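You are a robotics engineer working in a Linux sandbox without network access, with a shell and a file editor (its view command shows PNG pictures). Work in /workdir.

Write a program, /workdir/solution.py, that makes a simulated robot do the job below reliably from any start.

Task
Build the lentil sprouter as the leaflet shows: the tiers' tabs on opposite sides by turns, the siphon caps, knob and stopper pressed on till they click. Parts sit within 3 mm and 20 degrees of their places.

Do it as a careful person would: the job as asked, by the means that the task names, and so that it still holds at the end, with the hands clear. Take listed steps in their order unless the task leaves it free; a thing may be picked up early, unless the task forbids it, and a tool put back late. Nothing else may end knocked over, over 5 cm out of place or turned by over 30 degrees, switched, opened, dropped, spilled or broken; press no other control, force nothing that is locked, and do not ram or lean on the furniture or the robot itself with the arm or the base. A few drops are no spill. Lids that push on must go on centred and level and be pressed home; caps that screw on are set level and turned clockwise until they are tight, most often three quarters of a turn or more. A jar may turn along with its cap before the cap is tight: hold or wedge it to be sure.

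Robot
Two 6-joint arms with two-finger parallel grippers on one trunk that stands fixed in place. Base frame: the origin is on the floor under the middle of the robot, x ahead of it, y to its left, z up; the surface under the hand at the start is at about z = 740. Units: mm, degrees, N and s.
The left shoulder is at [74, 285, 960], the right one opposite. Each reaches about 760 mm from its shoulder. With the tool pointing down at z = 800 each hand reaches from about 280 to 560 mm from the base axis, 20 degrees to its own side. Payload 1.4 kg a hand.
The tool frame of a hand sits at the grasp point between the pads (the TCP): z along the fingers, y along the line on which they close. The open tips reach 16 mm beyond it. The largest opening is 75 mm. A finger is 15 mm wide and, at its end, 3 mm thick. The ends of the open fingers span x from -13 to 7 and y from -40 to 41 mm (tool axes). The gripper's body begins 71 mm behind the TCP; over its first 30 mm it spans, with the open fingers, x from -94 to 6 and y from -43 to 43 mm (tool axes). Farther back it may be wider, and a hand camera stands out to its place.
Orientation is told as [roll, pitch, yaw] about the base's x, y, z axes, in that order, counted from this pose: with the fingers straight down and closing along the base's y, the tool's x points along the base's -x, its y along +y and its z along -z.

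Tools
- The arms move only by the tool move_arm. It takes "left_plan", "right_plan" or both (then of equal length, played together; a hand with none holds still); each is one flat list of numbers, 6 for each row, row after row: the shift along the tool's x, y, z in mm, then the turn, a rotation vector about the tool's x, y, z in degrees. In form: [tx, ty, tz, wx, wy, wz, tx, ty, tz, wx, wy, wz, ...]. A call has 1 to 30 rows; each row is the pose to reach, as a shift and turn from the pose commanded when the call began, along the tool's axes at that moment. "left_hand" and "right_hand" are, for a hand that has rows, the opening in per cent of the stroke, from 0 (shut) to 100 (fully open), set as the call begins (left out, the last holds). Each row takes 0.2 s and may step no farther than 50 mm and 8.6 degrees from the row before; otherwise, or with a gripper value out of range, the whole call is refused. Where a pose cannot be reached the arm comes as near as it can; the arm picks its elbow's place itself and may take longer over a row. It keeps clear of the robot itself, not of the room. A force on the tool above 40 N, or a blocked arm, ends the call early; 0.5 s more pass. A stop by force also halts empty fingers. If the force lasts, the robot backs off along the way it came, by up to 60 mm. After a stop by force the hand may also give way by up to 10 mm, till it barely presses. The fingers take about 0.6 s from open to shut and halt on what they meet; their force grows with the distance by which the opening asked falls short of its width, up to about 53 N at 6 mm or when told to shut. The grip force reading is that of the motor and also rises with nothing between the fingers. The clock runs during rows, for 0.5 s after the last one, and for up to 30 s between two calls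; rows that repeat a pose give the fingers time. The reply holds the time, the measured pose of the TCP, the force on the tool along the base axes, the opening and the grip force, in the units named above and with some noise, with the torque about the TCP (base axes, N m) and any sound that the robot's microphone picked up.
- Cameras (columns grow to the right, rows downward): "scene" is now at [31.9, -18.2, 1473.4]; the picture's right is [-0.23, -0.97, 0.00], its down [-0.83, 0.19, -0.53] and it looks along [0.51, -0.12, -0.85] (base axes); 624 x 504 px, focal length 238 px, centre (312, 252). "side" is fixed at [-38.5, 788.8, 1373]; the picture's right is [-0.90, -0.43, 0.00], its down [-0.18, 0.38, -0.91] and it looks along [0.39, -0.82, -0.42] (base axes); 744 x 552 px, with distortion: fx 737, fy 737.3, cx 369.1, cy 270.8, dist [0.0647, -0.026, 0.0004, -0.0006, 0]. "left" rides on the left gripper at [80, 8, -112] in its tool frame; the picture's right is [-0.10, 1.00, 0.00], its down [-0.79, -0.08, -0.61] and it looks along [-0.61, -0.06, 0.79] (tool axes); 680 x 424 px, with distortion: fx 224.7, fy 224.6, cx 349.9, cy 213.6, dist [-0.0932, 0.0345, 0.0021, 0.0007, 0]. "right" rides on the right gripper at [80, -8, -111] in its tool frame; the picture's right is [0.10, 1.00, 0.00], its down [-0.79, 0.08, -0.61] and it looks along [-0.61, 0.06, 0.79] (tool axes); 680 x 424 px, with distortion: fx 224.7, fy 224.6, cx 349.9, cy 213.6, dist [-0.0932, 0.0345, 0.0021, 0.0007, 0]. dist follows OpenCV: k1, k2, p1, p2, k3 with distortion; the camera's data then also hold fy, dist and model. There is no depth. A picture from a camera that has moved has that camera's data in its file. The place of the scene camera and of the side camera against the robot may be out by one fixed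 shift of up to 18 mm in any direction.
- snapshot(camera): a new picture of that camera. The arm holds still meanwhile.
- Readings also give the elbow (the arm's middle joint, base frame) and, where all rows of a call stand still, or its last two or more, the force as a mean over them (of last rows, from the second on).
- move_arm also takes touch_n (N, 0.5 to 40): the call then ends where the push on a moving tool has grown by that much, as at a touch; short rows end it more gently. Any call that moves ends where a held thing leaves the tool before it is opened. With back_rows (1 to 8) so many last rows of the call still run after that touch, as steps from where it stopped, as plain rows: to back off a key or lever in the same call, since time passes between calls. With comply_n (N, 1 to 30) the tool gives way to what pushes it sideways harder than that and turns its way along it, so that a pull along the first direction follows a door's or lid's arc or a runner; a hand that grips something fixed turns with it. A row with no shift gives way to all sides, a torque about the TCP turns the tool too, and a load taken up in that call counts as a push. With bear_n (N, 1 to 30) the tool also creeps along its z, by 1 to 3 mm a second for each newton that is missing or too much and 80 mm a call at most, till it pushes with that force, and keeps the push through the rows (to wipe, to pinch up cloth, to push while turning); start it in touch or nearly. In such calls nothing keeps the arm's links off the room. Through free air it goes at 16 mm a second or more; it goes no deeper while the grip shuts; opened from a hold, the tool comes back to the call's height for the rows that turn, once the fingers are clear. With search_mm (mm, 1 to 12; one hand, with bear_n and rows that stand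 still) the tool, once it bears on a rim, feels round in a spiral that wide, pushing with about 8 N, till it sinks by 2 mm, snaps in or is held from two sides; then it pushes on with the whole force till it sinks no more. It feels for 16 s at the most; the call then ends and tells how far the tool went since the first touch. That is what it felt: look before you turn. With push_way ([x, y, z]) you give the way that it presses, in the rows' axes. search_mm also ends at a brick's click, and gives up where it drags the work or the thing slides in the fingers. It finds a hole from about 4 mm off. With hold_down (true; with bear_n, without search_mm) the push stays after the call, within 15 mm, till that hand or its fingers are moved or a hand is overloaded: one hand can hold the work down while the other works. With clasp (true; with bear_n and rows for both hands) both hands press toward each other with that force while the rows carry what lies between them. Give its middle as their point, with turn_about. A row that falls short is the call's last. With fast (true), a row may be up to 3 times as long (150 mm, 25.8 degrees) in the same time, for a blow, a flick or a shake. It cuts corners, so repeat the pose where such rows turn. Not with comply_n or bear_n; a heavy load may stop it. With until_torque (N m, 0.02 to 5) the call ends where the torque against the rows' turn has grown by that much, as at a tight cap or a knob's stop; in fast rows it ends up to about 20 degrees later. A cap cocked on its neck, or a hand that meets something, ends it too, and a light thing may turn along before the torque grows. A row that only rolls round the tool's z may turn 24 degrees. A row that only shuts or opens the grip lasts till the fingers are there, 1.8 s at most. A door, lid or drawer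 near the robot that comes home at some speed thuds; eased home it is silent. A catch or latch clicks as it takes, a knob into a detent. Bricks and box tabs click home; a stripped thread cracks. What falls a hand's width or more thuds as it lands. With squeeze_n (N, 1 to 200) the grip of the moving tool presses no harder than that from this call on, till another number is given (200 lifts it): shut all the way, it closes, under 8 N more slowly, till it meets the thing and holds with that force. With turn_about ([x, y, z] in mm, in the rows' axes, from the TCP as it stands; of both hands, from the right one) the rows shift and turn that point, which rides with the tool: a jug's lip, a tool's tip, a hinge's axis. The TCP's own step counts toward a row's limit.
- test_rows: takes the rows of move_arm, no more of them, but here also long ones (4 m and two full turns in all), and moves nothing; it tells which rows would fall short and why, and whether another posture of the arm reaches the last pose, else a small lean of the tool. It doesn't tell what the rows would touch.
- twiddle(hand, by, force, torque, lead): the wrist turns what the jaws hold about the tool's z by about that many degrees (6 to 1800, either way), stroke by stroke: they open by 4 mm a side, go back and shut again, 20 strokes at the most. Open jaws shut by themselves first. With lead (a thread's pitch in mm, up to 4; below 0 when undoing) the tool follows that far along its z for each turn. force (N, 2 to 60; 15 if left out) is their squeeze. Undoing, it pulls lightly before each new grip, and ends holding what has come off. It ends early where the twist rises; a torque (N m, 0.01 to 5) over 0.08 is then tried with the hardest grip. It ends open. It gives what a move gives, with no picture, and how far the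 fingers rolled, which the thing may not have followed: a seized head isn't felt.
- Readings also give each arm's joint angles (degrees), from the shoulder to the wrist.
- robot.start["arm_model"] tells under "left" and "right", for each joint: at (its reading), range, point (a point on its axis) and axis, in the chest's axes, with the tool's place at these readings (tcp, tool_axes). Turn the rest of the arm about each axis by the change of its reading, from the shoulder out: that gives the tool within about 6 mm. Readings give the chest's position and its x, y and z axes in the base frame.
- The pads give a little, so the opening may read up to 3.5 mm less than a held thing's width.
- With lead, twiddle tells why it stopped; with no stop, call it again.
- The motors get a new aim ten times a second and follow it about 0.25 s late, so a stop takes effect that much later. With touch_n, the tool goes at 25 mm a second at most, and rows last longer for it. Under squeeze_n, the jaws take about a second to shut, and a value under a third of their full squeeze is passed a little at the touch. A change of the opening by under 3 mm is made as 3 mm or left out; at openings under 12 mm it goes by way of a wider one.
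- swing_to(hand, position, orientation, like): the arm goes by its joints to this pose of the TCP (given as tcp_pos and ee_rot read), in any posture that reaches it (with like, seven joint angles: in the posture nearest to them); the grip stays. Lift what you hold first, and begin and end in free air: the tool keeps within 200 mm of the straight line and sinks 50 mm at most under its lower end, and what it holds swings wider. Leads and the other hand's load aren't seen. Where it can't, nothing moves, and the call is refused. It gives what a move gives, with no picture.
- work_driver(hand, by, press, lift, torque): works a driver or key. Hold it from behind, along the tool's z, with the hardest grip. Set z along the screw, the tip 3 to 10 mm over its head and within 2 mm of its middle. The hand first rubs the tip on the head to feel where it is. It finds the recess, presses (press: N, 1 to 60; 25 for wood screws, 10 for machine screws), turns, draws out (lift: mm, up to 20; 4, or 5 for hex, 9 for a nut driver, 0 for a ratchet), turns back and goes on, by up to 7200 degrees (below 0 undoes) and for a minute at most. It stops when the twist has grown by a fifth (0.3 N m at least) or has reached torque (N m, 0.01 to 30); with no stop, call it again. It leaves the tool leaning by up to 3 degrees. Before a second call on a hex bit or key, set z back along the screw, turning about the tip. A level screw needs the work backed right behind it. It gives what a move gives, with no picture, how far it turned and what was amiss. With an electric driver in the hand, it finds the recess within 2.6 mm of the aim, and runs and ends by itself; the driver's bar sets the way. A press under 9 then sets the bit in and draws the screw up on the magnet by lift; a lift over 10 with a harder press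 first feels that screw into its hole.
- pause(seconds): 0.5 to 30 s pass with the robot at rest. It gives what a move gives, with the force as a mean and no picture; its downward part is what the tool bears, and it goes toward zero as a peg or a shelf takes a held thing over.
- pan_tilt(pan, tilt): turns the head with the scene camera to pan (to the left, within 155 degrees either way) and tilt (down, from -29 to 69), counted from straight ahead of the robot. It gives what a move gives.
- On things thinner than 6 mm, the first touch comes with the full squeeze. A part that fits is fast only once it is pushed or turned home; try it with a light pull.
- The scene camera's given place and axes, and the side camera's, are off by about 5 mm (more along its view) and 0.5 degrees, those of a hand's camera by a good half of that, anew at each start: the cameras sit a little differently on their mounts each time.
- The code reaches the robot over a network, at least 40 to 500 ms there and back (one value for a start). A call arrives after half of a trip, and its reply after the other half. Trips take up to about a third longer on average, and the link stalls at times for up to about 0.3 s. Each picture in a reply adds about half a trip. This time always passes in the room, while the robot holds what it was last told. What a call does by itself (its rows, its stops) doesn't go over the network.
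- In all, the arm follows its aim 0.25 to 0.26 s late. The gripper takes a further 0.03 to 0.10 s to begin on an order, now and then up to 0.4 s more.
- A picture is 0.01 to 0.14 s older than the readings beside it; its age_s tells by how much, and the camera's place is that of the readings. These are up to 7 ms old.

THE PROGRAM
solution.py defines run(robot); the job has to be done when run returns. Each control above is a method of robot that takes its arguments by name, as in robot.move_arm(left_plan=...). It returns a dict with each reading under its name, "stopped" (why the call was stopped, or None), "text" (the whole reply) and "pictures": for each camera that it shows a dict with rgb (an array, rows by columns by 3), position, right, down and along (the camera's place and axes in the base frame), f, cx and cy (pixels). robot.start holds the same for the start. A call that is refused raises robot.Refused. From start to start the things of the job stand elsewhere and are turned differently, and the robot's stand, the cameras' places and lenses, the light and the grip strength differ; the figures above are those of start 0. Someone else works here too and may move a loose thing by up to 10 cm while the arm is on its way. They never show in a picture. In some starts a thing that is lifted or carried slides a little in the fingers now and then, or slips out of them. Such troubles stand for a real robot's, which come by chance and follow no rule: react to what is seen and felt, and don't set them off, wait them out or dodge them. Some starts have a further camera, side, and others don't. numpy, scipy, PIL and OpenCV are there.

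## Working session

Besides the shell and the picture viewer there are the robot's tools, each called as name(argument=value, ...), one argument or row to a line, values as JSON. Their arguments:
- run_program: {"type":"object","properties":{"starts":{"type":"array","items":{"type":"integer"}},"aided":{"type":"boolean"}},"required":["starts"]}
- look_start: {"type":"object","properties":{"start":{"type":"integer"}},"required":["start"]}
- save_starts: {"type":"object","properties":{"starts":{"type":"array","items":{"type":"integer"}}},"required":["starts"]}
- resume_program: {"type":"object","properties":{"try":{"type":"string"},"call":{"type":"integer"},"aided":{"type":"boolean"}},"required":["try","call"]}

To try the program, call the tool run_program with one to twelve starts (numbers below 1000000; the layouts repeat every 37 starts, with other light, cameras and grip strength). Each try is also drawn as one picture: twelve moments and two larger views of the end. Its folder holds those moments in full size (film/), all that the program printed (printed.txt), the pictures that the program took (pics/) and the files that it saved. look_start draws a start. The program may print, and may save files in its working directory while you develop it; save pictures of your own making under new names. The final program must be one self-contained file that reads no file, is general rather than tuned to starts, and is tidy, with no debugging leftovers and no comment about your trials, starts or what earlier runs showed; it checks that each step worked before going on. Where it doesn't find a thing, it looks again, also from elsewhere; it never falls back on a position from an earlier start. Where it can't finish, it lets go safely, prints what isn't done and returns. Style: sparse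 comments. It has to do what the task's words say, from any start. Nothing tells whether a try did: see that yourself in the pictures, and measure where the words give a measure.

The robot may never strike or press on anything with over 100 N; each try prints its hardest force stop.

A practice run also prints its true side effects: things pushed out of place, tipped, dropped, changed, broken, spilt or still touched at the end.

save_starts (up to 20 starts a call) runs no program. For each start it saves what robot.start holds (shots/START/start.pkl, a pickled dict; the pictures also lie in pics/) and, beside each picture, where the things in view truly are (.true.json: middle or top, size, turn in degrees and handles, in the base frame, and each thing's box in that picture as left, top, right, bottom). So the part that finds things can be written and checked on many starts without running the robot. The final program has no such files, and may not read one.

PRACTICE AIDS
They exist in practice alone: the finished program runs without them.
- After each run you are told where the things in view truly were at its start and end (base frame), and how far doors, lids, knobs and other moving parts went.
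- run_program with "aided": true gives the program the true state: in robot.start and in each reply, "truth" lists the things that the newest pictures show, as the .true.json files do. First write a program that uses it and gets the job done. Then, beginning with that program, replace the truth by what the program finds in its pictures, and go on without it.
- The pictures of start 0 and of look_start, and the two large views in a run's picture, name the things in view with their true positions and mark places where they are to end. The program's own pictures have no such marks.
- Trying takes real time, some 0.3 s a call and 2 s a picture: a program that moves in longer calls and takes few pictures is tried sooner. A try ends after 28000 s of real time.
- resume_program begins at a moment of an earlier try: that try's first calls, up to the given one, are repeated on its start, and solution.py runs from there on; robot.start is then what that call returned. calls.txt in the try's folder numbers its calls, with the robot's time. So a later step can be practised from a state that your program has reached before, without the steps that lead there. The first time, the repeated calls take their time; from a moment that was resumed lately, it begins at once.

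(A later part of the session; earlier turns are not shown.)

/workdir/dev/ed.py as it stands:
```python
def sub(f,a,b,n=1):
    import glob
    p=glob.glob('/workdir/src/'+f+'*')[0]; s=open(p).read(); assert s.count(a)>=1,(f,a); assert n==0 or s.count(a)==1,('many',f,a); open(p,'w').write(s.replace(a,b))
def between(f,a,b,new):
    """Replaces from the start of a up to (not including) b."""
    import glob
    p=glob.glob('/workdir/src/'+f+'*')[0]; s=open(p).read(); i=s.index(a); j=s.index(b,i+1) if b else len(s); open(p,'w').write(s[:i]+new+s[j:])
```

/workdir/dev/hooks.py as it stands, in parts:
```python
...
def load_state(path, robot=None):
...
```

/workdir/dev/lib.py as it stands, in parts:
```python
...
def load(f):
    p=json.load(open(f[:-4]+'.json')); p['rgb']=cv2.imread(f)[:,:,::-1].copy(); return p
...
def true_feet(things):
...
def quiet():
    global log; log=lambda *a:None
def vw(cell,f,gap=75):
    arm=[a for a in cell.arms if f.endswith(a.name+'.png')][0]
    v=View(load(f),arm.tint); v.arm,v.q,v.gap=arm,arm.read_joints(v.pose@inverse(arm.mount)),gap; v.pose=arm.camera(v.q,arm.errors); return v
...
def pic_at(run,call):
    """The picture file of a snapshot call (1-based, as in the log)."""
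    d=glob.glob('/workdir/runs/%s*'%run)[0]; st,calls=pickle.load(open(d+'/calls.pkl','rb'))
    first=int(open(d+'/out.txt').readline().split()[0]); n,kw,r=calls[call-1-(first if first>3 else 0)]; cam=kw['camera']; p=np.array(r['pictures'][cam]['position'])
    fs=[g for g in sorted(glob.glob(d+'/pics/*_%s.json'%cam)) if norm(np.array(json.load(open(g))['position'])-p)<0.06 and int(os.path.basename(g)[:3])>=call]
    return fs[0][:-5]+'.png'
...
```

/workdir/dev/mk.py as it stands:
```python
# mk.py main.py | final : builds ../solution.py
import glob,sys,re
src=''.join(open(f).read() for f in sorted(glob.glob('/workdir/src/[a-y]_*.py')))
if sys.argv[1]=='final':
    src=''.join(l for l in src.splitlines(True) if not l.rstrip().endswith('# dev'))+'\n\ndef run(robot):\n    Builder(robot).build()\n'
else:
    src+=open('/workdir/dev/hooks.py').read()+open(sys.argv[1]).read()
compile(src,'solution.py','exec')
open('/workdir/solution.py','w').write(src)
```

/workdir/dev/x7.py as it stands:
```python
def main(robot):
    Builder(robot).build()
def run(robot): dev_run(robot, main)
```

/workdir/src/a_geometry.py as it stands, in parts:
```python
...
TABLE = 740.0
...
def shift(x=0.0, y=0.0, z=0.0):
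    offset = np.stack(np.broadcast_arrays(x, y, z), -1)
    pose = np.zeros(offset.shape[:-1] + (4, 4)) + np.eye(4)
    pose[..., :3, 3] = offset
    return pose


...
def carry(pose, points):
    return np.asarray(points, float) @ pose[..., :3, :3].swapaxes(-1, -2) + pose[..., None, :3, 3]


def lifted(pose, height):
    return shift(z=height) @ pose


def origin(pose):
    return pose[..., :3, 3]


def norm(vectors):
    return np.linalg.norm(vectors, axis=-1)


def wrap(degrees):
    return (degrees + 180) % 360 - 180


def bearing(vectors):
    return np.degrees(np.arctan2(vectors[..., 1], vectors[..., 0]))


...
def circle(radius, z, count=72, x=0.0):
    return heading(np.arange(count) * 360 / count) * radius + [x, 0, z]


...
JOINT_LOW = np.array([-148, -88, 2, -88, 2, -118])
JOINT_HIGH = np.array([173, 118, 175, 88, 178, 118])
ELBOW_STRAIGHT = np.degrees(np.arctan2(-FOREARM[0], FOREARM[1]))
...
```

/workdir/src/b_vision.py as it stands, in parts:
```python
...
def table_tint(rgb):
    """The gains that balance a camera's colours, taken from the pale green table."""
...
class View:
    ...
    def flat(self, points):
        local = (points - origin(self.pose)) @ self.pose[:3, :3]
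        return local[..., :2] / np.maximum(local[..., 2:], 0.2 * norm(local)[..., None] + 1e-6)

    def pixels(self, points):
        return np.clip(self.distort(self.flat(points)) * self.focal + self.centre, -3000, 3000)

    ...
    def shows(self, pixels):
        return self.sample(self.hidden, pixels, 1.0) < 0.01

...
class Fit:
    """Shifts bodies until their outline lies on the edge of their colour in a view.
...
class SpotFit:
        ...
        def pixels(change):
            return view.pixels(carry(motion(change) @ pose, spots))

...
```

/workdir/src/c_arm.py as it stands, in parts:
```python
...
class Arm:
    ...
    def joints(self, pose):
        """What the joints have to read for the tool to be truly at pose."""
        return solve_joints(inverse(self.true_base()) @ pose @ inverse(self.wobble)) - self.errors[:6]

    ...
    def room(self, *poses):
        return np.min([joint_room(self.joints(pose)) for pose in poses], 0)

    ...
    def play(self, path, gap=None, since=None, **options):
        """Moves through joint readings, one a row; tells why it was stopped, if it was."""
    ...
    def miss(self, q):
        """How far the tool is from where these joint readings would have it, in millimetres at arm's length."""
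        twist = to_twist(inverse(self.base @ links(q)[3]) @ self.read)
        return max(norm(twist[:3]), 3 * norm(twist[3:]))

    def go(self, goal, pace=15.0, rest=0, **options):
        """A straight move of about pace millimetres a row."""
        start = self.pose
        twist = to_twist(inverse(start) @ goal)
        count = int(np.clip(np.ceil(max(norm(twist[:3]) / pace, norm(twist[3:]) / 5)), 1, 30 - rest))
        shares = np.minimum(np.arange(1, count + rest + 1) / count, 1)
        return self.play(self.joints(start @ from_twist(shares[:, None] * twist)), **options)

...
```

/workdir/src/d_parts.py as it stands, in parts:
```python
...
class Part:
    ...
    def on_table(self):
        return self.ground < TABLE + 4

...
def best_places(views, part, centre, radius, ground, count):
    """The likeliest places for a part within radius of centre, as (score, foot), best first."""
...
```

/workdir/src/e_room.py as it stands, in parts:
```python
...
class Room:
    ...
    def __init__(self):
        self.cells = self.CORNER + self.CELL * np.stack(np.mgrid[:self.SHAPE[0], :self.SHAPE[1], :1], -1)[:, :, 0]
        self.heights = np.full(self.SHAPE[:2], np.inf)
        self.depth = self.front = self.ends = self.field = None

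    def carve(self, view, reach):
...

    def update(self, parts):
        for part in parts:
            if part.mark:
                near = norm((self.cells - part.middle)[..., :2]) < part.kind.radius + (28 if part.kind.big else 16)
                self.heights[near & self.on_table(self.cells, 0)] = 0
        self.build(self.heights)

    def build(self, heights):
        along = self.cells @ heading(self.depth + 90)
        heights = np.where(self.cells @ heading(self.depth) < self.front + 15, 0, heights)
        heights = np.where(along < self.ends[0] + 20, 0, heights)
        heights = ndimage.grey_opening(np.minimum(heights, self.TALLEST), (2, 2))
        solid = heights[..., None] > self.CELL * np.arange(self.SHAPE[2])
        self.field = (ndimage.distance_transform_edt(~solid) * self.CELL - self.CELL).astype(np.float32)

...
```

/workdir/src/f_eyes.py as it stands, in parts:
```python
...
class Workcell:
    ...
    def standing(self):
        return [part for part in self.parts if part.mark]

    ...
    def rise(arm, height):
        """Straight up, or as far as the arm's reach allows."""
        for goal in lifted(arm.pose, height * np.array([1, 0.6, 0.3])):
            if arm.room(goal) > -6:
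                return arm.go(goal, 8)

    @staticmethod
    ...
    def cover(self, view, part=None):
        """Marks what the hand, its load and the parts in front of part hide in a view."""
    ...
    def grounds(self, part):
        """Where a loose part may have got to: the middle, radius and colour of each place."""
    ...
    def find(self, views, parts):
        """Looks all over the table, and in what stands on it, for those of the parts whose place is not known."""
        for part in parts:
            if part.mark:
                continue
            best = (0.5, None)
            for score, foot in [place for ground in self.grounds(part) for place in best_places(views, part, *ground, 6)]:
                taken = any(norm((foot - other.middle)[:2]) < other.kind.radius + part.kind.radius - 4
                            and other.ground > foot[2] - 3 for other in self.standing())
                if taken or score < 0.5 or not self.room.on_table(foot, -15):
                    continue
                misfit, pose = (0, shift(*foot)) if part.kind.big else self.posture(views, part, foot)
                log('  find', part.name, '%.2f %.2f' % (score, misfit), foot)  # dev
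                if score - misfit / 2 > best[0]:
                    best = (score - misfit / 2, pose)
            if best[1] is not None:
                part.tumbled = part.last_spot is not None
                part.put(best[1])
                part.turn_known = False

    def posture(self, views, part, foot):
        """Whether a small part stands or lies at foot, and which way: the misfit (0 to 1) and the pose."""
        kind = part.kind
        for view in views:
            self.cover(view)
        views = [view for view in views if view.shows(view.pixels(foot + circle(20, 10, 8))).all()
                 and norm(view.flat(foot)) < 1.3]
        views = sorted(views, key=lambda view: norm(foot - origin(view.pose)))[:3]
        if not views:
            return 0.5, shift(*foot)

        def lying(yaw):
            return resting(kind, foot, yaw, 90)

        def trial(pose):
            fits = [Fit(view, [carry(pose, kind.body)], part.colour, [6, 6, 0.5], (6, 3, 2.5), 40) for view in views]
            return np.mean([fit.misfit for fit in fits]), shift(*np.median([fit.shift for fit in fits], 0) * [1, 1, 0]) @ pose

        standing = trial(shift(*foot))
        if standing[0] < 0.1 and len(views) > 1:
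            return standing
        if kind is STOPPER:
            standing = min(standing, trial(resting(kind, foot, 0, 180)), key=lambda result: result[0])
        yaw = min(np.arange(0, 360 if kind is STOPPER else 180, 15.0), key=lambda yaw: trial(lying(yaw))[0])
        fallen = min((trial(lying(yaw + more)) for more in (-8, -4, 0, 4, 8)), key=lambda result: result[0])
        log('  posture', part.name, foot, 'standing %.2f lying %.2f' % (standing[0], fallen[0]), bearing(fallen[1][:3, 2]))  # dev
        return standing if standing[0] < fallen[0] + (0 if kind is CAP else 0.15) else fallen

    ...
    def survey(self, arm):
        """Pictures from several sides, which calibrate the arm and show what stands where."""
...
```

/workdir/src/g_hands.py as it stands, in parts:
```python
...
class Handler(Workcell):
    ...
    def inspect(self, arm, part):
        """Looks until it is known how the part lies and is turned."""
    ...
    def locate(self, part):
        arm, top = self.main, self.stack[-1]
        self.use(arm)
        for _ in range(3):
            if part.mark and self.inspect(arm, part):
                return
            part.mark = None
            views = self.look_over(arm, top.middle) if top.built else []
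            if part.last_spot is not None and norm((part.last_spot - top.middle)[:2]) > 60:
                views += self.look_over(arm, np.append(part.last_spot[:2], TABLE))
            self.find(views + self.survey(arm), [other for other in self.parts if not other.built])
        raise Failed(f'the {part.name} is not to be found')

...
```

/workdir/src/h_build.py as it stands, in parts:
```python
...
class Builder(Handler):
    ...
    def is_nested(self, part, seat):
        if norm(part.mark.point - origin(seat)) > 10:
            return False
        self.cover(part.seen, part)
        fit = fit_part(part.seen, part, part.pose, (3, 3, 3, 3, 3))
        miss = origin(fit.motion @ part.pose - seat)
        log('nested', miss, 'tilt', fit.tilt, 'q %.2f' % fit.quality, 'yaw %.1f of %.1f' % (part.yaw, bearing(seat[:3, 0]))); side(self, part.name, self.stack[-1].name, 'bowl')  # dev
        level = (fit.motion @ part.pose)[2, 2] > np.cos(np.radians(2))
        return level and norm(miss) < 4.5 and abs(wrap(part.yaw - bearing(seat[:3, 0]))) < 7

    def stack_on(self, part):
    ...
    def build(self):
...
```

```bash
cd /workdir/dev; cat lib.py; ls ../runs/033_start28 | head -30; ls ../runs/033_start28/pics | head -8; sed -n 1,224p ../src/b_vision.py
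```

```text
import glob,os,pickle,sys
for f in sorted(glob.glob('/workdir/src/[a-y]_*.py')): exec(compile(open(f).read(),f,'exec'))
np.set_printoptions(precision=2,suppress=True,linewidth=200)
import json
def load(f):
    p=json.load(open(f[:-4]+'.json')); p['rgb']=cv2.imread(f)[:,:,::-1].copy(); return p
def show(v,pts=(),box=None,sc=3,gain=150,rot=True,txt=''):
    im=np.clip(v.rgb[:,:,::-1]*gain,0,255).astype('uint8'); im=cv2.resize(im,None,fx=sc,fy=sc,interpolation=cv2.INTER_CUBIC)
    for k,c in enumerate(pts):
        c=np.asarray(c)
        if len(c)==0: continue
        if c.shape[-1]==3: c=v.pixels(c)
        for p in (c+0.5)*sc: cv2.circle(im,(int(p[0]),int(p[1])),1,[(255,255,0),(255,0,255),(0,255,255),(255,255,255)][k%4],-1 if sc>2 else 1)
    if box is not None:
        u,w,h=box; im=cv2.getRectSubPix(im,(int(w*sc),int(h*sc)),(float(np.clip(u[0],0,680)*sc),float(np.clip(u[1],0,424)*sc)))
    im=im[::-1,::-1].copy() if rot else im
    cv2.putText(im,txt,(3,14),0,.5,(255,255,255)); return im
def tile(ims,cols,out='/workdir/dev/a.png'):
    ims=list(ims)
    while len(ims)%cols: ims.append(ims[0]*0)
    cv2.imwrite(out,np.vstack([np.hstack(ims[i:i+cols]) for i in range(0,len(ims),cols)]))
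def log(*a): print(*a)
def true_feet(things):
    out={}
    for t in things:
        n=t['name']; c=np.array(t['centre'],float); c[2]=t['foot_top_z'][0]
        k=[k for k in ('green','yellow','orange spr','bowl','sprouter lid','siphon','knob','stopper') if k in n]
        if not k: continue
        k={'orange spr':'orange','sprouter lid':'lid','siphon':'cap'}.get(k[-1],k[-1])
        if 'tier' in n: c-=10*heading(t['yaw'])
        out.setdefault(k,[]).append((c,t['yaw'],t['tilt']))
    return out
_log=log
exec(open('/workdir/dev/hooks.py').read()); log=_log
def quiet():
    global log; log=lambda *a:None
def vw(cell,f,gap=75):
    arm=[a for a in cell.arms if f.endswith(a.name+'.png')][0]
    v=View(load(f),arm.tint); v.arm,v.q,v.gap=arm,arm.read_joints(v.pose@inverse(arm.mount)),gap; v.pose=arm.camera(v.q,arm.errors); return v
def state_view(path):
    """The state and the hand picture taken last before it."""
    c=load_state(glob.glob('/workdir/runs/'+path+'*')[0]); arm=c.main; d=os.path.dirname(glob.glob('/workdir/runs/'+path+'*')[0])
    best=min(sorted(glob.glob(d+'/pics/*_%s.json'%arm.name)),key=lambda g:norm(np.array(json.load(open(g))['position'])-origin(arm.read@arm.mount)))
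    v=vw(c,best[:-5]+'.png',arm.gap); v.pose=arm.pose@from_twist(arm.errors[12:])@arm.mount; v.file=best
    return c,arm,v
def pic_at(run,call):
    """The picture file of a snapshot call (1-based, as in the log)."""
    d=glob.glob('/workdir/runs/%s*'%run)[0]; st,calls=pickle.load(open(d+'/calls.pkl','rb'))
    first=int(open(d+'/out.txt').readline().split()[0]); n,kw,r=calls[call-1-(first if first>3 else 0)]; cam=kw['camera']; p=np.array(r['pictures'][cam]['position'])
    fs=[g for g in sorted(glob.glob(d+'/pics/*_%s.json'%cam)) if norm(np.array(json.load(open(g))['position'])-p)<0.06 and int(os.path.basename(g)[:3])>=call]
    return fs[0][:-5]+'.png'
def crops(run,calls,box=(330,215,200,150),sc=3,cols=2):
    ims=[]
    for k in calls:
        f=pic_at(run,k); im=cv2.getRectSubPix(cv2.imread(f),box[2:],box[:2])[::-1,::-1]; im=cv2.resize(im,None,fx=sc,fy=sc,interpolation=cv2.INTER_CUBIC)
        cv2.putText(im,'%d %s'%(k,os.path.basename(f)),(3,14),0,.5,(255,255,255)); ims.append(im)
    tile(ims,cols)
calls.pkl
calls.txt
film
film.png
out.txt
pics
printed.txt
solution.py
state_023_done1.pkl
state_026_done2.pkl
state_043_over_green.pkl
state_054_done3.pkl
state_129_over_cap.pkl
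state_142_done4.pkl
state_164_over_yellow.pkl
state_176_done5.pkl
state_195_over_cap.pkl
state_208_done6.pkl
state_232_over_orange.pkl
state_246_done7.pkl
state_265_over_cap.pkl
state_280_done8.pkl
000_left.json
000_left.png
000_right.json
000_right.png
000_scene.json
000_scene.png
000_side.json
000_side.png


# ---------------------------------------------------------------- pictures

def likeness(rgb, colour):
    """How well white-balanced pixels match a named colour, from 0 to 1."""
    red, green, blue = np.moveaxis(rgb, -1, 0)
    light = rgb.max(-1)
    a, b = red - (green + blue) / 2, 0.866 * (green - blue)
    hue, purity = np.degrees(np.arctan2(b, a)), np.hypot(a, b) / (light + 0.05)
    cool = (green - red) / (light + 0.05)
    if colour == 'white':
        return ramp(cool, 0.12, 0.04) * ramp(purity, 0.4, 0.3) * ramp(light, 0.25, 0.4)
    if colour == 'table':
        return ramp(cool, 0.04, 0.09) * ramp(purity, 0.42, 0.32) * ramp(np.abs(wrap(hue - 130)), 65, 50)
    if colour == 'black':
        return ramp(light, 0.7, 0.45) * ramp(cool, 0.12, 0.06)
    middle, half, pure = {'red': (0, 12.5, 0.3), 'orange': (23, 15, 0.3), 'wood': (35, 20, 0.2),
                          'yellow': (51, 17, 0.28), 'green': (117, 35, 0.35), 'blue': (-140, 42, 0.2)}[colour]
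    return ramp(np.abs(wrap(hue - middle)), half + 4, half - 4) * ramp(purity, pure - 0.08, pure + 0.08)


def table_tint(rgb):
    """The gains that balance a camera's colours, taken from the pale green table."""
    smooth = cv2.GaussianBlur(rgb.astype(np.float32), (0, 0), 1.2) + 4
    chroma = np.log(smooth / smooth[..., 1:2])
    red, blue = chroma[..., 0], chroma[..., 2]
    table = (red < -0.03) & (red > -0.35) & (blue > -0.45) & (blue < 0) & (smooth[..., 1] > 50)
    if table.sum() < 500:
        return np.ones(3)
    return np.exp(-np.median(chroma[table], 0) - [0.19, 0, 0.12])


class View:
    def __init__(self, picture, tint):
        self.focal = np.array([picture['f'], picture.get('fy', picture['f'])])
        self.centre = np.array([picture['cx'], picture['cy']])
        self.lens = np.array(picture.get('dist', np.zeros(5)), float)
        self.pose = shift(*picture['position'])
        u, _, vt = np.linalg.svd(np.column_stack([picture['right'], picture['down'], picture['along']]))
        self.pose[:3, :3] = u @ vt
        rgb = np.asarray(picture['rgb'], np.float32) * tint.astype(np.float32)
        smooth = cv2.GaussianBlur(rgb, (0, 0), 0.9)
        table = likeness(smooth / 100, 'table') > 0.5
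        level = float(np.median(smooth[table][:, 1])) if table.sum() > 500 else 100.0
        self.rgb, self.smooth = rgb / level, smooth / level
        self.hidden = np.zeros(rgb.shape[:2], np.float32)

    def distort(self, flat):
        k1, k2, p1, p2, k3 = self.lens
        x, y = flat[..., 0], flat[..., 1]
        r2 = x * x + y * y
        gain = 1 + r2 * (k1 + r2 * (k2 + r2 * k3))
        return np.stack([x * gain + 2 * p1 * x * y + p2 * (r2 + 2 * x * x),
                         y * gain + p1 * (r2 + 2 * y * y) + 2 * p2 * x * y], -1)

    def flat(self, points):
        local = (points - origin(self.pose)) @ self.pose[:3, :3]
        return local[..., :2] / np.maximum(local[..., 2:], 0.2 * norm(local)[..., None] + 1e-6)

    def pixels(self, points):
        return np.clip(self.distort(self.flat(points)) * self.focal + self.centre, -3000, 3000)

    def on_plane(self, pixels, height):
        flat = seen = (np.asarray(pixels, float) - self.centre) / self.focal
        for _ in range(15):
            flat = flat + 0.8 * (seen - self.distort(flat))
        rays = np.concatenate([flat, np.ones_like(flat[..., :1])], -1) @ self.pose[:3, :3].T
        return origin(self.pose) + rays * (height - self.pose[2, 3]) / np.minimum(rays[..., 2:], -1e-3)

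    @staticmethod
    def sample(image, pixels, outside=0.0):
        spots = pixels.reshape(-1, 2)
        coordinates = [spots[:, 1], spots[:, 0]]
        planes = [ndimage.map_coordinates(plane, coordinates, order=1, cval=outside)
                  for plane in np.moveaxis(np.atleast_3d(image), -1, 0)]
        return np.stack(planes, -1).reshape(pixels.shape[:-1] + image.shape[2:])

    def shows(self, pixels):
        return self.sample(self.hidden, pixels, 1.0) < 0.01

    def match(self, colour, pixels):
        return likeness(self.sample(self.smooth, pixels), colour)

    def outline(self, points, count):
        """Evenly spread points on the outline of a convex body, and its outward normals in the picture."""
        flat = self.flat(points)
        corners = cv2.convexHull(flat.astype(np.float32), returnPoints=False).ravel()
        corners = np.append(corners, corners[0])
        length = np.append(0, np.cumsum(norm(np.diff(flat[corners], axis=0))))
        places = np.arange(count) * length[-1] / count

        def along(offset):
            return np.stack([np.interp((places + offset) % length[-1], length, c) for c in points[corners].T], -1)

        step = length[-1] / 400
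        tangent = self.pixels(along(step)) - self.pixels(along(-step))
        return along(0), tangent[:, ::-1] * [1, -1] / (norm(tangent)[:, None] + 1e-9)

    def hide(self, points, margin):
        hull = cv2.convexHull(self.flat(points).astype(np.float32))[:, 0]
        fine = np.linspace(hull, np.roll(hull, -1, 0), 6, axis=1).reshape(-1, 2)
        polygon = np.round(np.clip(self.distort(fine) * self.focal + self.centre, -3000, 3000)).astype(np.int32)
        cv2.fillPoly(self.hidden, [polygon], 1.0)
        cv2.polylines(self.hidden, [polygon], True, 1.0, 2 * margin + 1)

    def edges(self, pixels, normals, colour, reach, fringe):
        """How far along each normal the colour ends, to a fraction of a pixel, and whether it does.

        A glossy wall mirrors the room near its outline, so its colour may fade up to fringe pixels early.
        """
        span = 5 + fringe
        steps = np.arange(-2 * reach - 2 * fringe - span - 1, 2 * reach + span + 1.1) / 2
        line = pixels[:, None] + steps[:, None] * normals[:, None]
        across = (normals[:, ::-1] * [1, -1])[:, None]
        profile = sum(self.sample(self.rgb, line + side * across) for side in (-1, 0, 1)) / 3
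        total = np.cumsum(np.pad(likeness(profile, colour), ((0, 0), (1, 0))), 1)
        at = np.arange(span + 1, len(steps) - span - 1)
        drop = (total[:, at] - total[:, at - span] - total[:, at + span + 1] + total[:, at + 1]) / span
        best = np.argmax(drop - 0.15 * np.abs(steps[at]) / (reach + fringe), 1)
        rows, offset = np.arange(len(pixels)), steps[at[best]]
        if fringe:
            beyond = np.minimum(at[best, None] + np.arange(-2, 2 * fringe + 3), len(steps) - 3)
            sharp = norm(profile[rows[:, None], beyond + 2] - profile[rows[:, None], beyond - 2])
            offset = steps[beyond[rows, np.argmax(np.minimum(sharp, 0.4) - 0.008 * np.arange(sharp.shape[1]), 1)]]
        for _ in range(2):
            middle = np.clip(np.round((offset - steps[0]) * 2).astype(int), 5, len(steps) - 6)
            window = profile[rows[:, None], middle[:, None] + np.arange(-5, 6)]
            inner, outer = window[:, :2].mean(1), window[:, -2:].mean(1)
            contrast = axis = inner - outer
            if colour != 'black':
                shade = outer / (norm(outer)[:, None] + 1e-9)
                axis = contrast - 0.9 * (contrast * shade).sum(1, keepdims=True) * shade
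            share = ((window - outer[:, None]) * axis[:, None]).sum(-1)
            share = np.clip(share / np.maximum((contrast * axis).sum(1, keepdims=True), 1e-4), -0.1, 1.1)
            offset = steps[middle] + 0.5 * (share[:, 2:-2].sum(1) - 3.5)
        return offset, drop[rows, best] > (0.3 if fringe else 0.45)


class Fit:
    """Shifts bodies until their outline lies on the edge of their colour in a view.

    The spread tells how far they may be out along x, y and z and, with two more numbers, tilted about x and y.
    """

    def __init__(self, view, bodies, colour, spread, reaches=(6, 4, 2.5, 2.5), count=120, usable=None):
        free = len(spread)
        prior = np.diag(np.asarray(spread, float) ** -2.0)
        pivot = shift(*np.vstack(bodies).mean(0))

        def motion(change):
            return pivot @ from_twist(np.append(change, np.zeros(6 - free))) @ inverse(pivot)

        change = np.zeros(free)
        for reach in reaches:
            self.motion = motion(change)
            outlines = [view.outline(carry(self.motion, body), count) for body in bodies]
            points, normals = (np.vstack(column) for column in zip(*outlines))
            pixels, points = view.pixels(points), carry(inverse(self.motion), points)
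            shown = view.shows(pixels) & (usable(points) if usable else True)
            fringe = 0 if colour == 'black' else int(np.clip(0.06 * np.ptp(pixels, axis=0).max() - 5, 0, 8))
            offset, found = view.edges(pixels, normals, colour, reach, fringe)
            slope = np.stack([((view.pixels(carry(motion(change + 0.01 * axis), points)) - pixels) * normals).sum(1)
                              for axis in np.eye(free)], 1) / 0.01
            step = np.zeros(free)
            for scale in (reach, reach / 3, reach / 5):
                weight = (found & shown) / (1 + ((offset - slope @ step) / scale) ** 2)
                step = np.linalg.solve(slope.T * weight @ slope + prior, slope.T * weight @ offset - prior @ change)
            change = change + step
        self.motion, self.shift, self.tilt = motion(change), change[:3], change[3:]
        miss = offset - slope @ step
        self.shown = shown.mean()
        self.quality = (found & shown & (np.abs(miss) < 1)).sum() / max(shown.sum(), 10)
        self.misfit = np.where(found, np.minimum(miss ** 2 / 2, 1), 1)[shown].mean() if shown.any() else 1.0
        # Blur and shading move whole stretches of an edge together, which limits what many points can tell.
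        nx, ny = normals.T
        warps = np.stack([np.ones_like(nx), nx, ny, nx * nx - ny * ny, 2 * nx * ny], 1)
        root = np.sqrt(weight)[:, None]
        trust = root * np.linalg.inv(0.5 ** 2 * np.eye(len(nx)) + 0.2 ** 2 * (root * warps) @ (root * warps).T) * root.T
        self.covariance = np.linalg.inv(slope.T @ trust @ slope + np.eye(free) / 100 ** 2)
        self.free_shift = self.shift + (self.covariance @ slope.T @ trust @ miss)[:3]
        self.debug = pixels, normals, miss, found & shown  # dev


class SpotFit:
    """Like Fit, for a flat pattern of small dark spots, which may also have turned by a few degrees."""

    def __init__(self, view, pose, spots, spread):
        light = cv2.GaussianBlur(view.rgb.mean(-1), (0, 0), 0.6)
        dark = 1 - light / (cv2.morphologyEx(light, cv2.MORPH_CLOSE, np.ones((11, 11))) + 1e-3)
        prior = np.diag(np.concatenate([spread, (0.3, 0.3, 5)[len(spread) - 3:]]) ** -2.0)
        pivot = shift(*origin(pose))

        def motion(change):
            return pivot @ from_twist(change) @ inverse(pivot)

        def pixels(change):
            return view.pixels(carry(motion(change) @ pose, spots))

        span = np.arange(-8, 8.1, 1.0)
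        trials = np.column_stack(grid(span, span, [0], [0], [0], np.arange(-9, 9.1, 1.5)))
        at = pixels(trials)
        blurred = np.minimum(cv2.GaussianBlur(dark, (0, 0), 1.2), 0.3)
        change = trials[np.argmax((view.sample(blurred, at) * view.shows(at)).sum(1))]
        size = 1.0 + 1.6 * view.focal[0] / norm(origin(pose - view.pose))
        window = np.column_stack(grid(*[np.linspace(-1.6, 1.6, 11)] * 2)) * size
        for scale in (2.0, 1.0, 0.5, 0.5):
            at = pixels(change)
            values = view.sample(dark, at[:, None] + window)
            mass = np.maximum(values - 0.3 * values.max(1, keepdims=True), 0) * (norm(window) <= 1.6 * size) + 1e-9
            offset = mass @ window / mass.sum(1, keepdims=True)
            shown = view.shows(at[:, None] + window).all(1)
            found = shown & (values.max(1) > 0.12)
            weight = np.repeat(found / (1 + (norm(offset) / scale) ** 2), 2) / 0.25 ** 2
            slope = (pixels(change + 0.01 * np.eye(6)) - at).reshape(6, -1).T / 0.01
            step = np.linalg.solve(slope.T * weight @ slope + prior, slope.T * weight @ offset.ravel() - prior @ change)
            change = change + step
        self.motion, self.shift, self.tilt = motion(change), change[:3], change[3:5]
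        self.shown = shown.mean()
        self.quality = (found & (norm(offset) < 0.6)).sum() / max(shown.sum(), 7)
        prior[:3, :3] = np.eye(3) / 100 ** 2
        self.covariance = np.linalg.inv(slope.T * weight @ slope + prior)[:3, :3]
        self.free_shift = self.shift + self.covariance @ (self.shift / np.square(spread[:3]))
        self.debug = at, offset, found  # dev
```

```bash
cd /workdir/dev; cat > t40.py <<'E'
exec(open('lib.py').read()); quiet()
for d in sorted(glob.glob('/workdir/runs/03[123]_*')):
    st,calls=pickle.load(open(d+'/calls.pkl','rb'))
    fs=sorted(glob.glob(d+'/state_*done1.pkl'))
    if not fs: continue
    c=load_state(fs[0]); 
    truth=true_feet(st['truth'])
    sc=sorted(glob.glob(d+'/pics/*_scene.png'))[1]
    p=load(sc); sv=View(p,table_tint(p['rgb']))
    n=int(fs[0].split('state_')[1][:3])
    hv=[vw(c,pic_at(os.path.basename(d),k+1)) for k,(nm,kw,r) in enumerate(calls[:n]) if nm=='snapshot' and kw['camera'] in('left','right')]
    out=[]
    for views,tag in(([sv],'S'),(hv,'H')):
      for v in views: c.cover(v)
      for part,key in zip(c.parts[:5],('bowl','green','yellow','orange','lid')):
        if key not in truth: continue
        for v in views: c.cover(v)
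        for score,foot in best_places(views,part,*next(c.grounds(part)),6):
            if score<0.45 or not c.room.on_table(foot,-15): continue
            true=norm((foot-truth[key][0][0])[:2])<30
            if not true and any(norm((foot-t[0][0])[:2])<40 for k,t in truth.items() if k in('bowl','lid')): continue
            vs=[v for v in views if v.shows(v.pixels(foot+circle(20,10,8))).all() and norm(v.flat(foot))<1.3]
            vs=sorted(vs,key=lambda v:norm(foot-origin(v.pose)))[:3]
            m=[Fit(v,[carry(shift(*foot),part.kind.body)],part.colour,[6,6,0.5],(6,3,2.5),40).misfit for v in vs]
            m=np.mean(m) if m else 0.5
            if key=='lid' or not true or score-m/2<0.6: out.append('%s%s%s %.2f/%.2f'%(tag,key[0],'+' if true else '-',score,m))
    print(os.path.basename(d)[-2:],' '.join(out))
E
python t40.py
```

```text
12 Sb- 0.51/0.93 Sl+ 0.72/0.18 Sl- 0.61/0.83 Sl- 0.50/0.86 Hl+ 0.83/0.03 Hl- 0.50/0.77
13 Sb- 0.46/0.94 Sl+ 0.95/0.04 Sl- 0.64/0.82 Sl- 0.50/0.86 Hl+ 0.82/0.05
14 Sb- 0.53/0.98 So+ 0.66/0.13 Sl+ 0.72/0.09 Sl- 0.62/0.83 Sl- 0.50/0.88 Hb- 0.45/0.88 Hl+ 0.67/0.02 Hl- 0.49/0.69
15 Sb- 0.51/0.93 Sl+ 0.94/0.01 Sl- 0.63/0.81 Sl- 0.50/0.78 Hb- 0.56/0.90 Hl+ 0.75/0.10 Hl- 0.48/0.89
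16 Sb- 0.51/0.95 Sb- 0.46/0.70 Sl+ 0.95/0.01 Sl- 0.62/0.83 Sl- 0.50/0.78 Hb- 0.49/0.91 Hl+ 0.70/0.08 Hl- 0.57/0.70
17 Sb- 0.47/0.95 Sb- 0.46/0.72 Sl+ 0.66/0.29 Sl- 0.61/0.86 Hl+ 0.74/0.02 Hl- 0.46/0.77
18 Sb- 0.52/0.96 Sl+ 0.96/0.02 Sl- 0.61/0.81 Sl- 0.50/0.80 Hl+ 0.63/0.02 Hl- 0.49/0.85
19 Sb- 0.47/0.93 Sl+ 0.91/0.02 Sl- 0.52/0.81 Sl- 0.50/0.82 Hl+ 0.76/0.01
20 Sb- 0.52/0.92 Sl+ 0.88/0.08 Sl- 0.62/0.80 Sl- 0.50/0.84 Hb- 0.47/0.88 Hl+ 0.78/0.07 Hl- 0.54/0.73
21 Sb- 0.52/0.91 So+ 0.65/0.14 Sl+ 0.84/0.11 Sl- 0.64/0.82 Sl- 0.50/0.82 Hl+ 0.80/0.02 Hl- 0.53/0.82
22 Sl+ 0.89/0.02 Sl- 0.50/0.80 Sl- 0.50/0.81 Hl+ 0.64/0.20
23 Sb- 0.50/0.91 Sb- 0.46/0.70 Sl+ 0.63/0.35 Sl- 0.62/0.82 Sl- 0.50/0.81 Hl+ 0.55/0.17 Hl- 0.50/0.78
24 Sb- 0.51/0.95 Sl+ 0.81/0.03 Sl- 0.60/0.83 Sl- 0.50/0.81 Hl+ 0.66/0.03 Hl- 0.52/0.82
25 Sb- 0.52/0.91 Sl+ 0.98/0.01 Sl- 0.62/0.81 Sl- 0.50/0.82 Hl+ 0.65/0.01 Hl- 0.51/0.78
26 Sb- 0.46/0.98 So+ 0.64/0.19 Sl+ 0.75/0.14 Sl- 0.62/0.83 Sl- 0.50/0.84 Ho+ 0.60/0.11 Hl+ 0.65/0.08
27 Sb- 0.50/0.96 Sl+ 0.96/0.01 Sl- 0.59/0.79 Sl- 0.50/0.81 Hb- 0.48/0.91 Hl+ 0.82/0.08 Hl- 0.47/0.71
28 Sb- 0.49/0.95 Sl+ 0.68/0.30 Sl- 0.64/0.83 Sl- 0.50/0.83 Hl- 0.55/0.82
29 Sb- 0.51/0.96 Sl+ 0.65/0.38 Sl- 0.62/0.82 Sl- 0.50/0.81 Hb- 0.47/0.88 Hl+ 0.58/0.20 Hl- 0.55/0.72
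30 Sb- 0.48/0.93 Sb- 0.47/0.73 Sl+ 0.75/0.22 Sl- 0.64/0.83 Sl- 0.50/0.85 Hl+ 0.55/0.18 Hl- 0.48/0.81
31 Sb- 0.51/0.92 Sl+ 0.91/0.03 Sl- 0.63/0.82 Sl- 0.50/0.87 Hl+ 0.78/0.13 Hl- 0.48/0.81
32 Sb- 0.50/0.92 Sg- 0.48/0.85 Sl- 0.63/0.82 Sl- 0.50/0.83 Hg+ 0.67/0.35 Hl+ 0.70/0.03 Hl- 0.49/0.81
33 Sb- 0.51/0.91 Sb- 0.45/0.76 Sl+ 0.85/0.08 Sl- 0.64/0.82 Sl- 0.50/0.86 Hl+ 0.79/0.03 Hl- 0.54/0.74
34 Sb- 0.48/0.99 Sb- 0.47/0.66 Sb- 0.45/0.73 Sl+ 0.89/0.18 Sl- 0.57/0.84 Sl- 0.47/0.88 Hl+ 0.58/0.06 Hl- 0.55/0.85
35 Sb- 0.50/0.92 Sl+ 0.83/0.07 Sl- 0.61/0.84 Sl- 0.50/0.85 Hl+ 0.57/0.10
```

```bash
cd /workdir/dev; cat ed.py; cat > e41.py <<'E'
from ed import *
sub('f_','''            best = (0.5, None)
''','''            best = (0.35 if part.kind.big else 0.6, None)
''')
sub('f_','''                if taken or score < 0.5 or not self.room.on_table(foot, -15):
                    continue
                misfit, pose = (0, shift(*foot)) if part.kind.big else self.posture(views, part, foot)
''','''                if taken or score < 0.45 or not self.room.on_table(foot, -15):
                    continue
                perched = part.kind.big and foot[2] > TABLE + 4
                misfit, pose = (0.3, shift(*foot)) if perched else self.posture(views, part, foot)
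''')
sub('f_','''        """Whether a small part stands or lies at foot, and which way: the misfit (0 to 1) and the pose."""''',
'''        """Whether a part stands or, if it is small, lies at foot, and which way: the misfit (0 to 1) and the pose."""''')
sub('f_','''        if standing[0] < 0.1 and len(views) > 1:''','''        if kind.big or (standing[0] < 0.1 and len(views) > 1):''')
sub('f_','''        """Straight up, or as far as the arm's reach allows."""
        for goal in lifted(arm.pose, height * np.array([1, 0.6, 0.3])):
            if arm.room(goal) > -6:
                return arm.go(goal, 8)
''','''        """Straight up, as far as the arm's reach and its joints' limits allow."""
        path = arm.joints(lifted(arm.pose, np.arange(8, height + 7, 8).clip(0, height)))
        path = path[np.isfinite(path).all(1) & (path[:, 2] > ELBOW_STRAIGHT + 6)]
        if len(path):
            arm.play(np.clip(path, JOINT_LOW - 1, JOINT_HIGH + 1))
''')
sub('e_','''    def update(self, parts):
        for part in parts:
            if part.mark:
                near = norm((self.cells - part.middle)[..., :2]) < part.kind.radius + (28 if part.kind.big else 16)
                self.heights[near & self.on_table(self.cells, 0)] = 0
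        self.build(self.heights)
''','''    def update(self, parts):
        """What stands where these parts have been seen is no clutter."""
        for part in parts:
            if part.mark and part.seen and part.on_table:
                near = norm((self.cells - part.middle)[..., :2]) < part.kind.radius + (28 if part.kind.big else 16)
                self.heights[near & self.on_table(self.cells, 0)] = 0
        if not np.array_equal(self.heights, self.built_from):
            self.build(self.heights)
''')
sub('e_','''    def build(self, heights):
''','''    def build(self, heights):
        self.built_from = heights.copy()
''')
sub('e_','''self.depth = self.front = self.ends = self.field = None''','''self.depth = self.front = self.ends = self.field = self.built_from = None''')
sub('g_','''            if part.mark and self.inspect(arm, part):
                return
''','''            if part.mark and self.inspect(arm, part):
                return self.room.update([part])
''')
sub('g_','''            self.find(views + self.survey(arm), [other for other in self.parts if not other.built])
''','''            views += self.survey(arm)
            self.find(views, [other for other in self.parts if not other.built])
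            for view in views:
                self.cover(view)
                self.room.carve(view, 800)
''')
sub('h_','''        level = (fit.motion @ part.pose)[2, 2] > np.cos(np.radians(2))
        return level and norm(miss) < 4.5 and abs(wrap(part.yaw - bearing(seat[:3, 0]))) < 7
''','''        highest = miss[2] + part.kind.radius * norm((fit.motion @ part.pose)[:2, 2])
        return highest < 3.6 and norm(miss) < 4.5 and abs(wrap(part.yaw - bearing(seat[:3, 0]))) < 7
''')
E
python e41.py; grep -n "self.bare\b\|\.bare\b\|on_plane" ../src/*.py; sed -n 750,790p ../runs/033_start28/out.txt | cut -c1-260
```

```text
def sub(f,a,b,n=1):
    import glob
    p=glob.glob('/workdir/src/'+f+'*')[0]; s=open(p).read(); assert s.count(a)>=1,(f,a); assert n==0 or s.count(a)==1,('many',f,a); open(p,'w').write(s.replace(a,b))
def between(f,a,b,new):
    """Replaces from the start of a up to (not including) b."""
    import glob
    p=glob.glob('/workdir/src/'+f+'*')[0]; s=open(p).read(); i=s.index(a); j=s.index(b,i+1) if b else len(s); open(p,'w').write(s[:i]+new+s[j:])
../src/b_vision.py:64:    def on_plane(self, pixels, height):
../src/e_room.py:37:        self.bare = bare
301  463.6     sight bowl         d 315 shown 0.42 q 0.94 [ 1.76 -0.77  0.63]
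301  463.6     sight orange tier  d 230 shown 0.75 q 0.99 [ 1.55 -0.05 -0.61]
301  463.6   look right 2 wobble [ 0.49 -0.02 -0.55  0.07  0.13  0.07] miss [-0.33  1.16 -1.29  0.03 -0.16  0.52]
301  463.6 travel right [387.75 -77.67 915.96] [ 42.29  41.86  63.87  82.95  99.28 -47.18] cost 170 lack 0 of 27
303  468.1   play right 17 {'right_hand': 100.0} -> [387.98 -76.06 915.84] err [-1.57 -0.19 -0.15  0.12 -0.48  0.08] F [-1.1 -0.6 -0.3] gap 74.5 None None []
304  468.1     sight orange tier  d 201 shown 0.68 q 0.89 [-1.61 -0.13  0.35]
304  468.1     sight knob         d 289 shown 1.00 q 1.00 [-1.47 -1.7  -0.71]
304  468.1   look right 2 wobble [-0.9   0.06  0.42 -0.14 -0.15  0.1 ] miss [ 0.36  0.23 -0.23  0.58 -1.38  1.85]
304  468.1   find lid 0.67 0.00 [ 341.13 -362.14  740.  ]
304  468.1 travel right [ 364.86 -254.77  956.08] [ 23.82  22.3   89.35  82.51 108.56 -52.61] cost 212 lack 0 of 27
306  473.6   play right 10 {} -> [ 366.12 -254.01  955.98] err [-0.95 -1.07 -0.29 -0.05 -0.09 -0.05] F [-0.6 -0.5 -0.1] gap 74.5 None None []
307  473.6     sight lid          d 344 shown 1.00 q 1.00 [ 0.11 -2.72  2.56]
307  473.6     sight knob         d 357 shown 1.00 q 1.00 [-1.54 -1.86 -1.46]
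307  473.6     sight stopper      d 336 shown 1.00 q 1.00 [-1.08 -2.26 -0.06]
307  473.6   look right 3 wobble [-0.3   0.64  0.37 -0.23 -0.09  0.03] miss [-0.    1.13 -1.82  0.94  0.11  5.47 -0.05 -0.03 -0.51]
307  473.6     turn lid d 332 strength 1.31 hole 1.31 tab 0.00 rival 0.08 yaw 169.5 -> 169.7 r 34.5
307  473.6 TROUBLE neither hand can take the lid 
308  473.6 travel right [ 375.31 -299.62  972.01] [ 10.95  19.97  85.44  83.14 100.69 -51.47] cost 62 lack 0 of 27
310  476.6   play right 7 {} -> [ 376.2  -301.56  972.22] err [ 1.29 -1.71 -0.02  0.41  0.65 -0.36] F [ 0.8  0.  -0.4] gap 74.5 None None []
311  476.6     sight lid          d 345 shown 1.00 q 1.00 [-1.04 -0.84  0.58]
311  476.6     sight stopper      d 362 shown 1.00 q 0.85 [-0.78 -0.4  -1.16]
311  476.6   look right 2 wobble [-0.16  0.18  0.32 -0.09 -0.04 -0.03] miss [ 0.02  0.16 -0.31  1.58 -2.08 15.72]
311  476.6     turn lid d 333 strength 2.35 hole 1.46 tab 0.00 rival 0.12 yaw 171.0 -> 170.7 r 34.5
311  476.6 TROUBLE neither hand can take the lid 
313  478.6   play right 5 {} -> [ 376.02 -302.12  994.88] err [-3.31  0.22 16.99  0.25 -0.4   0.2 ] F [ 0.3  0.  -0.2] gap 74.5 None None ['right hand out of reach, approached as far as the arm can: row 4 (row 4: joint 4 at its end (1 is at the shoulder); shor
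313  478.6 TROUBLE the arm cannot get there 
315  479.5   play right 3 {} -> [ 375.82 -302.21  996.38] err [-5.43  0.28 21.81  0.   -0.    0.  ] F [0.5 0.3 0.1] gap 74.5 None None ['right hand out of reach, approached as far as the arm can: row 1 (row 1: joint 4 at its end (1 is at the shoulder); short b
315  479.5 TROUBLE the arm cannot get there 
317  480.4   play right 4 {} -> [ 374.59 -303.2   997.86] err [-4.19  0.86 22.21  0.35 -0.3   0.2 ] F [0.9 0.1 0.5] gap 74.5 None None ['right hand out of reach, approached as far as the arm can: row 1 (row 1: joint 4 at its end (1 is at the shoulder); short b
317  480.4 TROUBLE the arm cannot get there 
319  481.4   play right 3 {} -> [ 374.59 -303.3   997.96] err [-5.73  0.27 23.18  0.08  0.    0.1 ] F [ 0.2  0.5 -0.9] gap 74.5 None None ['right hand out of reach, approached as far as the arm can: row 1 (row 1: joint 4 at its end (1 is at the shoulder); shor
319  481.4 TROUBLE the arm cannot get there 
321  482.3   play right 4 {} -> [ 374.31 -302.98  999.58] err [-5.59  0.73 21.66  0.   -0.1   0.  ] F [-0.7 -0.4 -0.1] gap 74.5 None None ['right hand out of reach, approached as far as the arm can: row 1 (row 1: joint 4 at its end (1 is at the shoulder); shor
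321  482.3 TROUBLE the arm cannot get there 
323  483.2   play right 3 {} -> [ 374.1  -302.96  999.99] err [-5.62  0.53 22.89  0.17 -0.01 -0.29] F [0.3 1.4 1. ] gap 74.5 None None ['right hand out of reach, approached as far as the arm can: row 1 (row 1: joint 4 at its end (1 is at the shoulder); short b
323  483.2 TROUBLE the arm cannot get there 
325  484.1   play right 3 {} -> [ 372.85 -303.33 1001.96] err [-4.44  1.35 21.61  0.4  -0.3   0.01] F [ 0.5  0.3 -0.6] gap 74.5 None None ['right hand out of reach, approached as far as the arm can: row 1 (row 1: joint 4 at its end (1 is at the shoulder); shor
325  484.1 TROUBLE the arm cannot get there 
327  485.0   play right 3 {} -> [ 373.07 -303.43 1002.69] err [-5.52  0.32 22.61  0.   -0.1   0.  ] F [0.3 0.1 0.1] gap 74.5 None None ['right hand out of reach, approached as far as the arm can: row 1 (row 1: joint 4 at its end (1 is at the shoulder); short b
327  485.0 TROUBLE the arm cannot get there 
329  486.0   play right 4 {} -> [ 373.08 -303.73 1003.29] err [-5.24  0.41 22.77  0.   -0.    0.  ] F [-0.1 -0.3  0.6] gap 74.5 None None ['right hand out of reach, approached as far as the arm can: row 1 (row 1: joint 4 at its end (1 is at the shoulder); shor
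```

```bash
cd /workdir/dev; cat > e42.py <<'E'
from ed import *
sub('e_','''            if part.mark and part.seen and part.on_table:
''','''            if part.mark:
''')
sub('e_','''        """What stands where these parts have been seen is no clutter."""''','''        """What stands where these parts are is no clutter."""''')
sub('e_','''        self.bare = bare
''','')
between('b_','    def on_plane','    @staticmethod\n    def sample','')
E
python e42.py; python mk.py x7.py; grep -c on_plane *.py | grep -v ":0"
```

```text
cam.py:1
e42.py:1
e5.py:1
first_full.py:1
```

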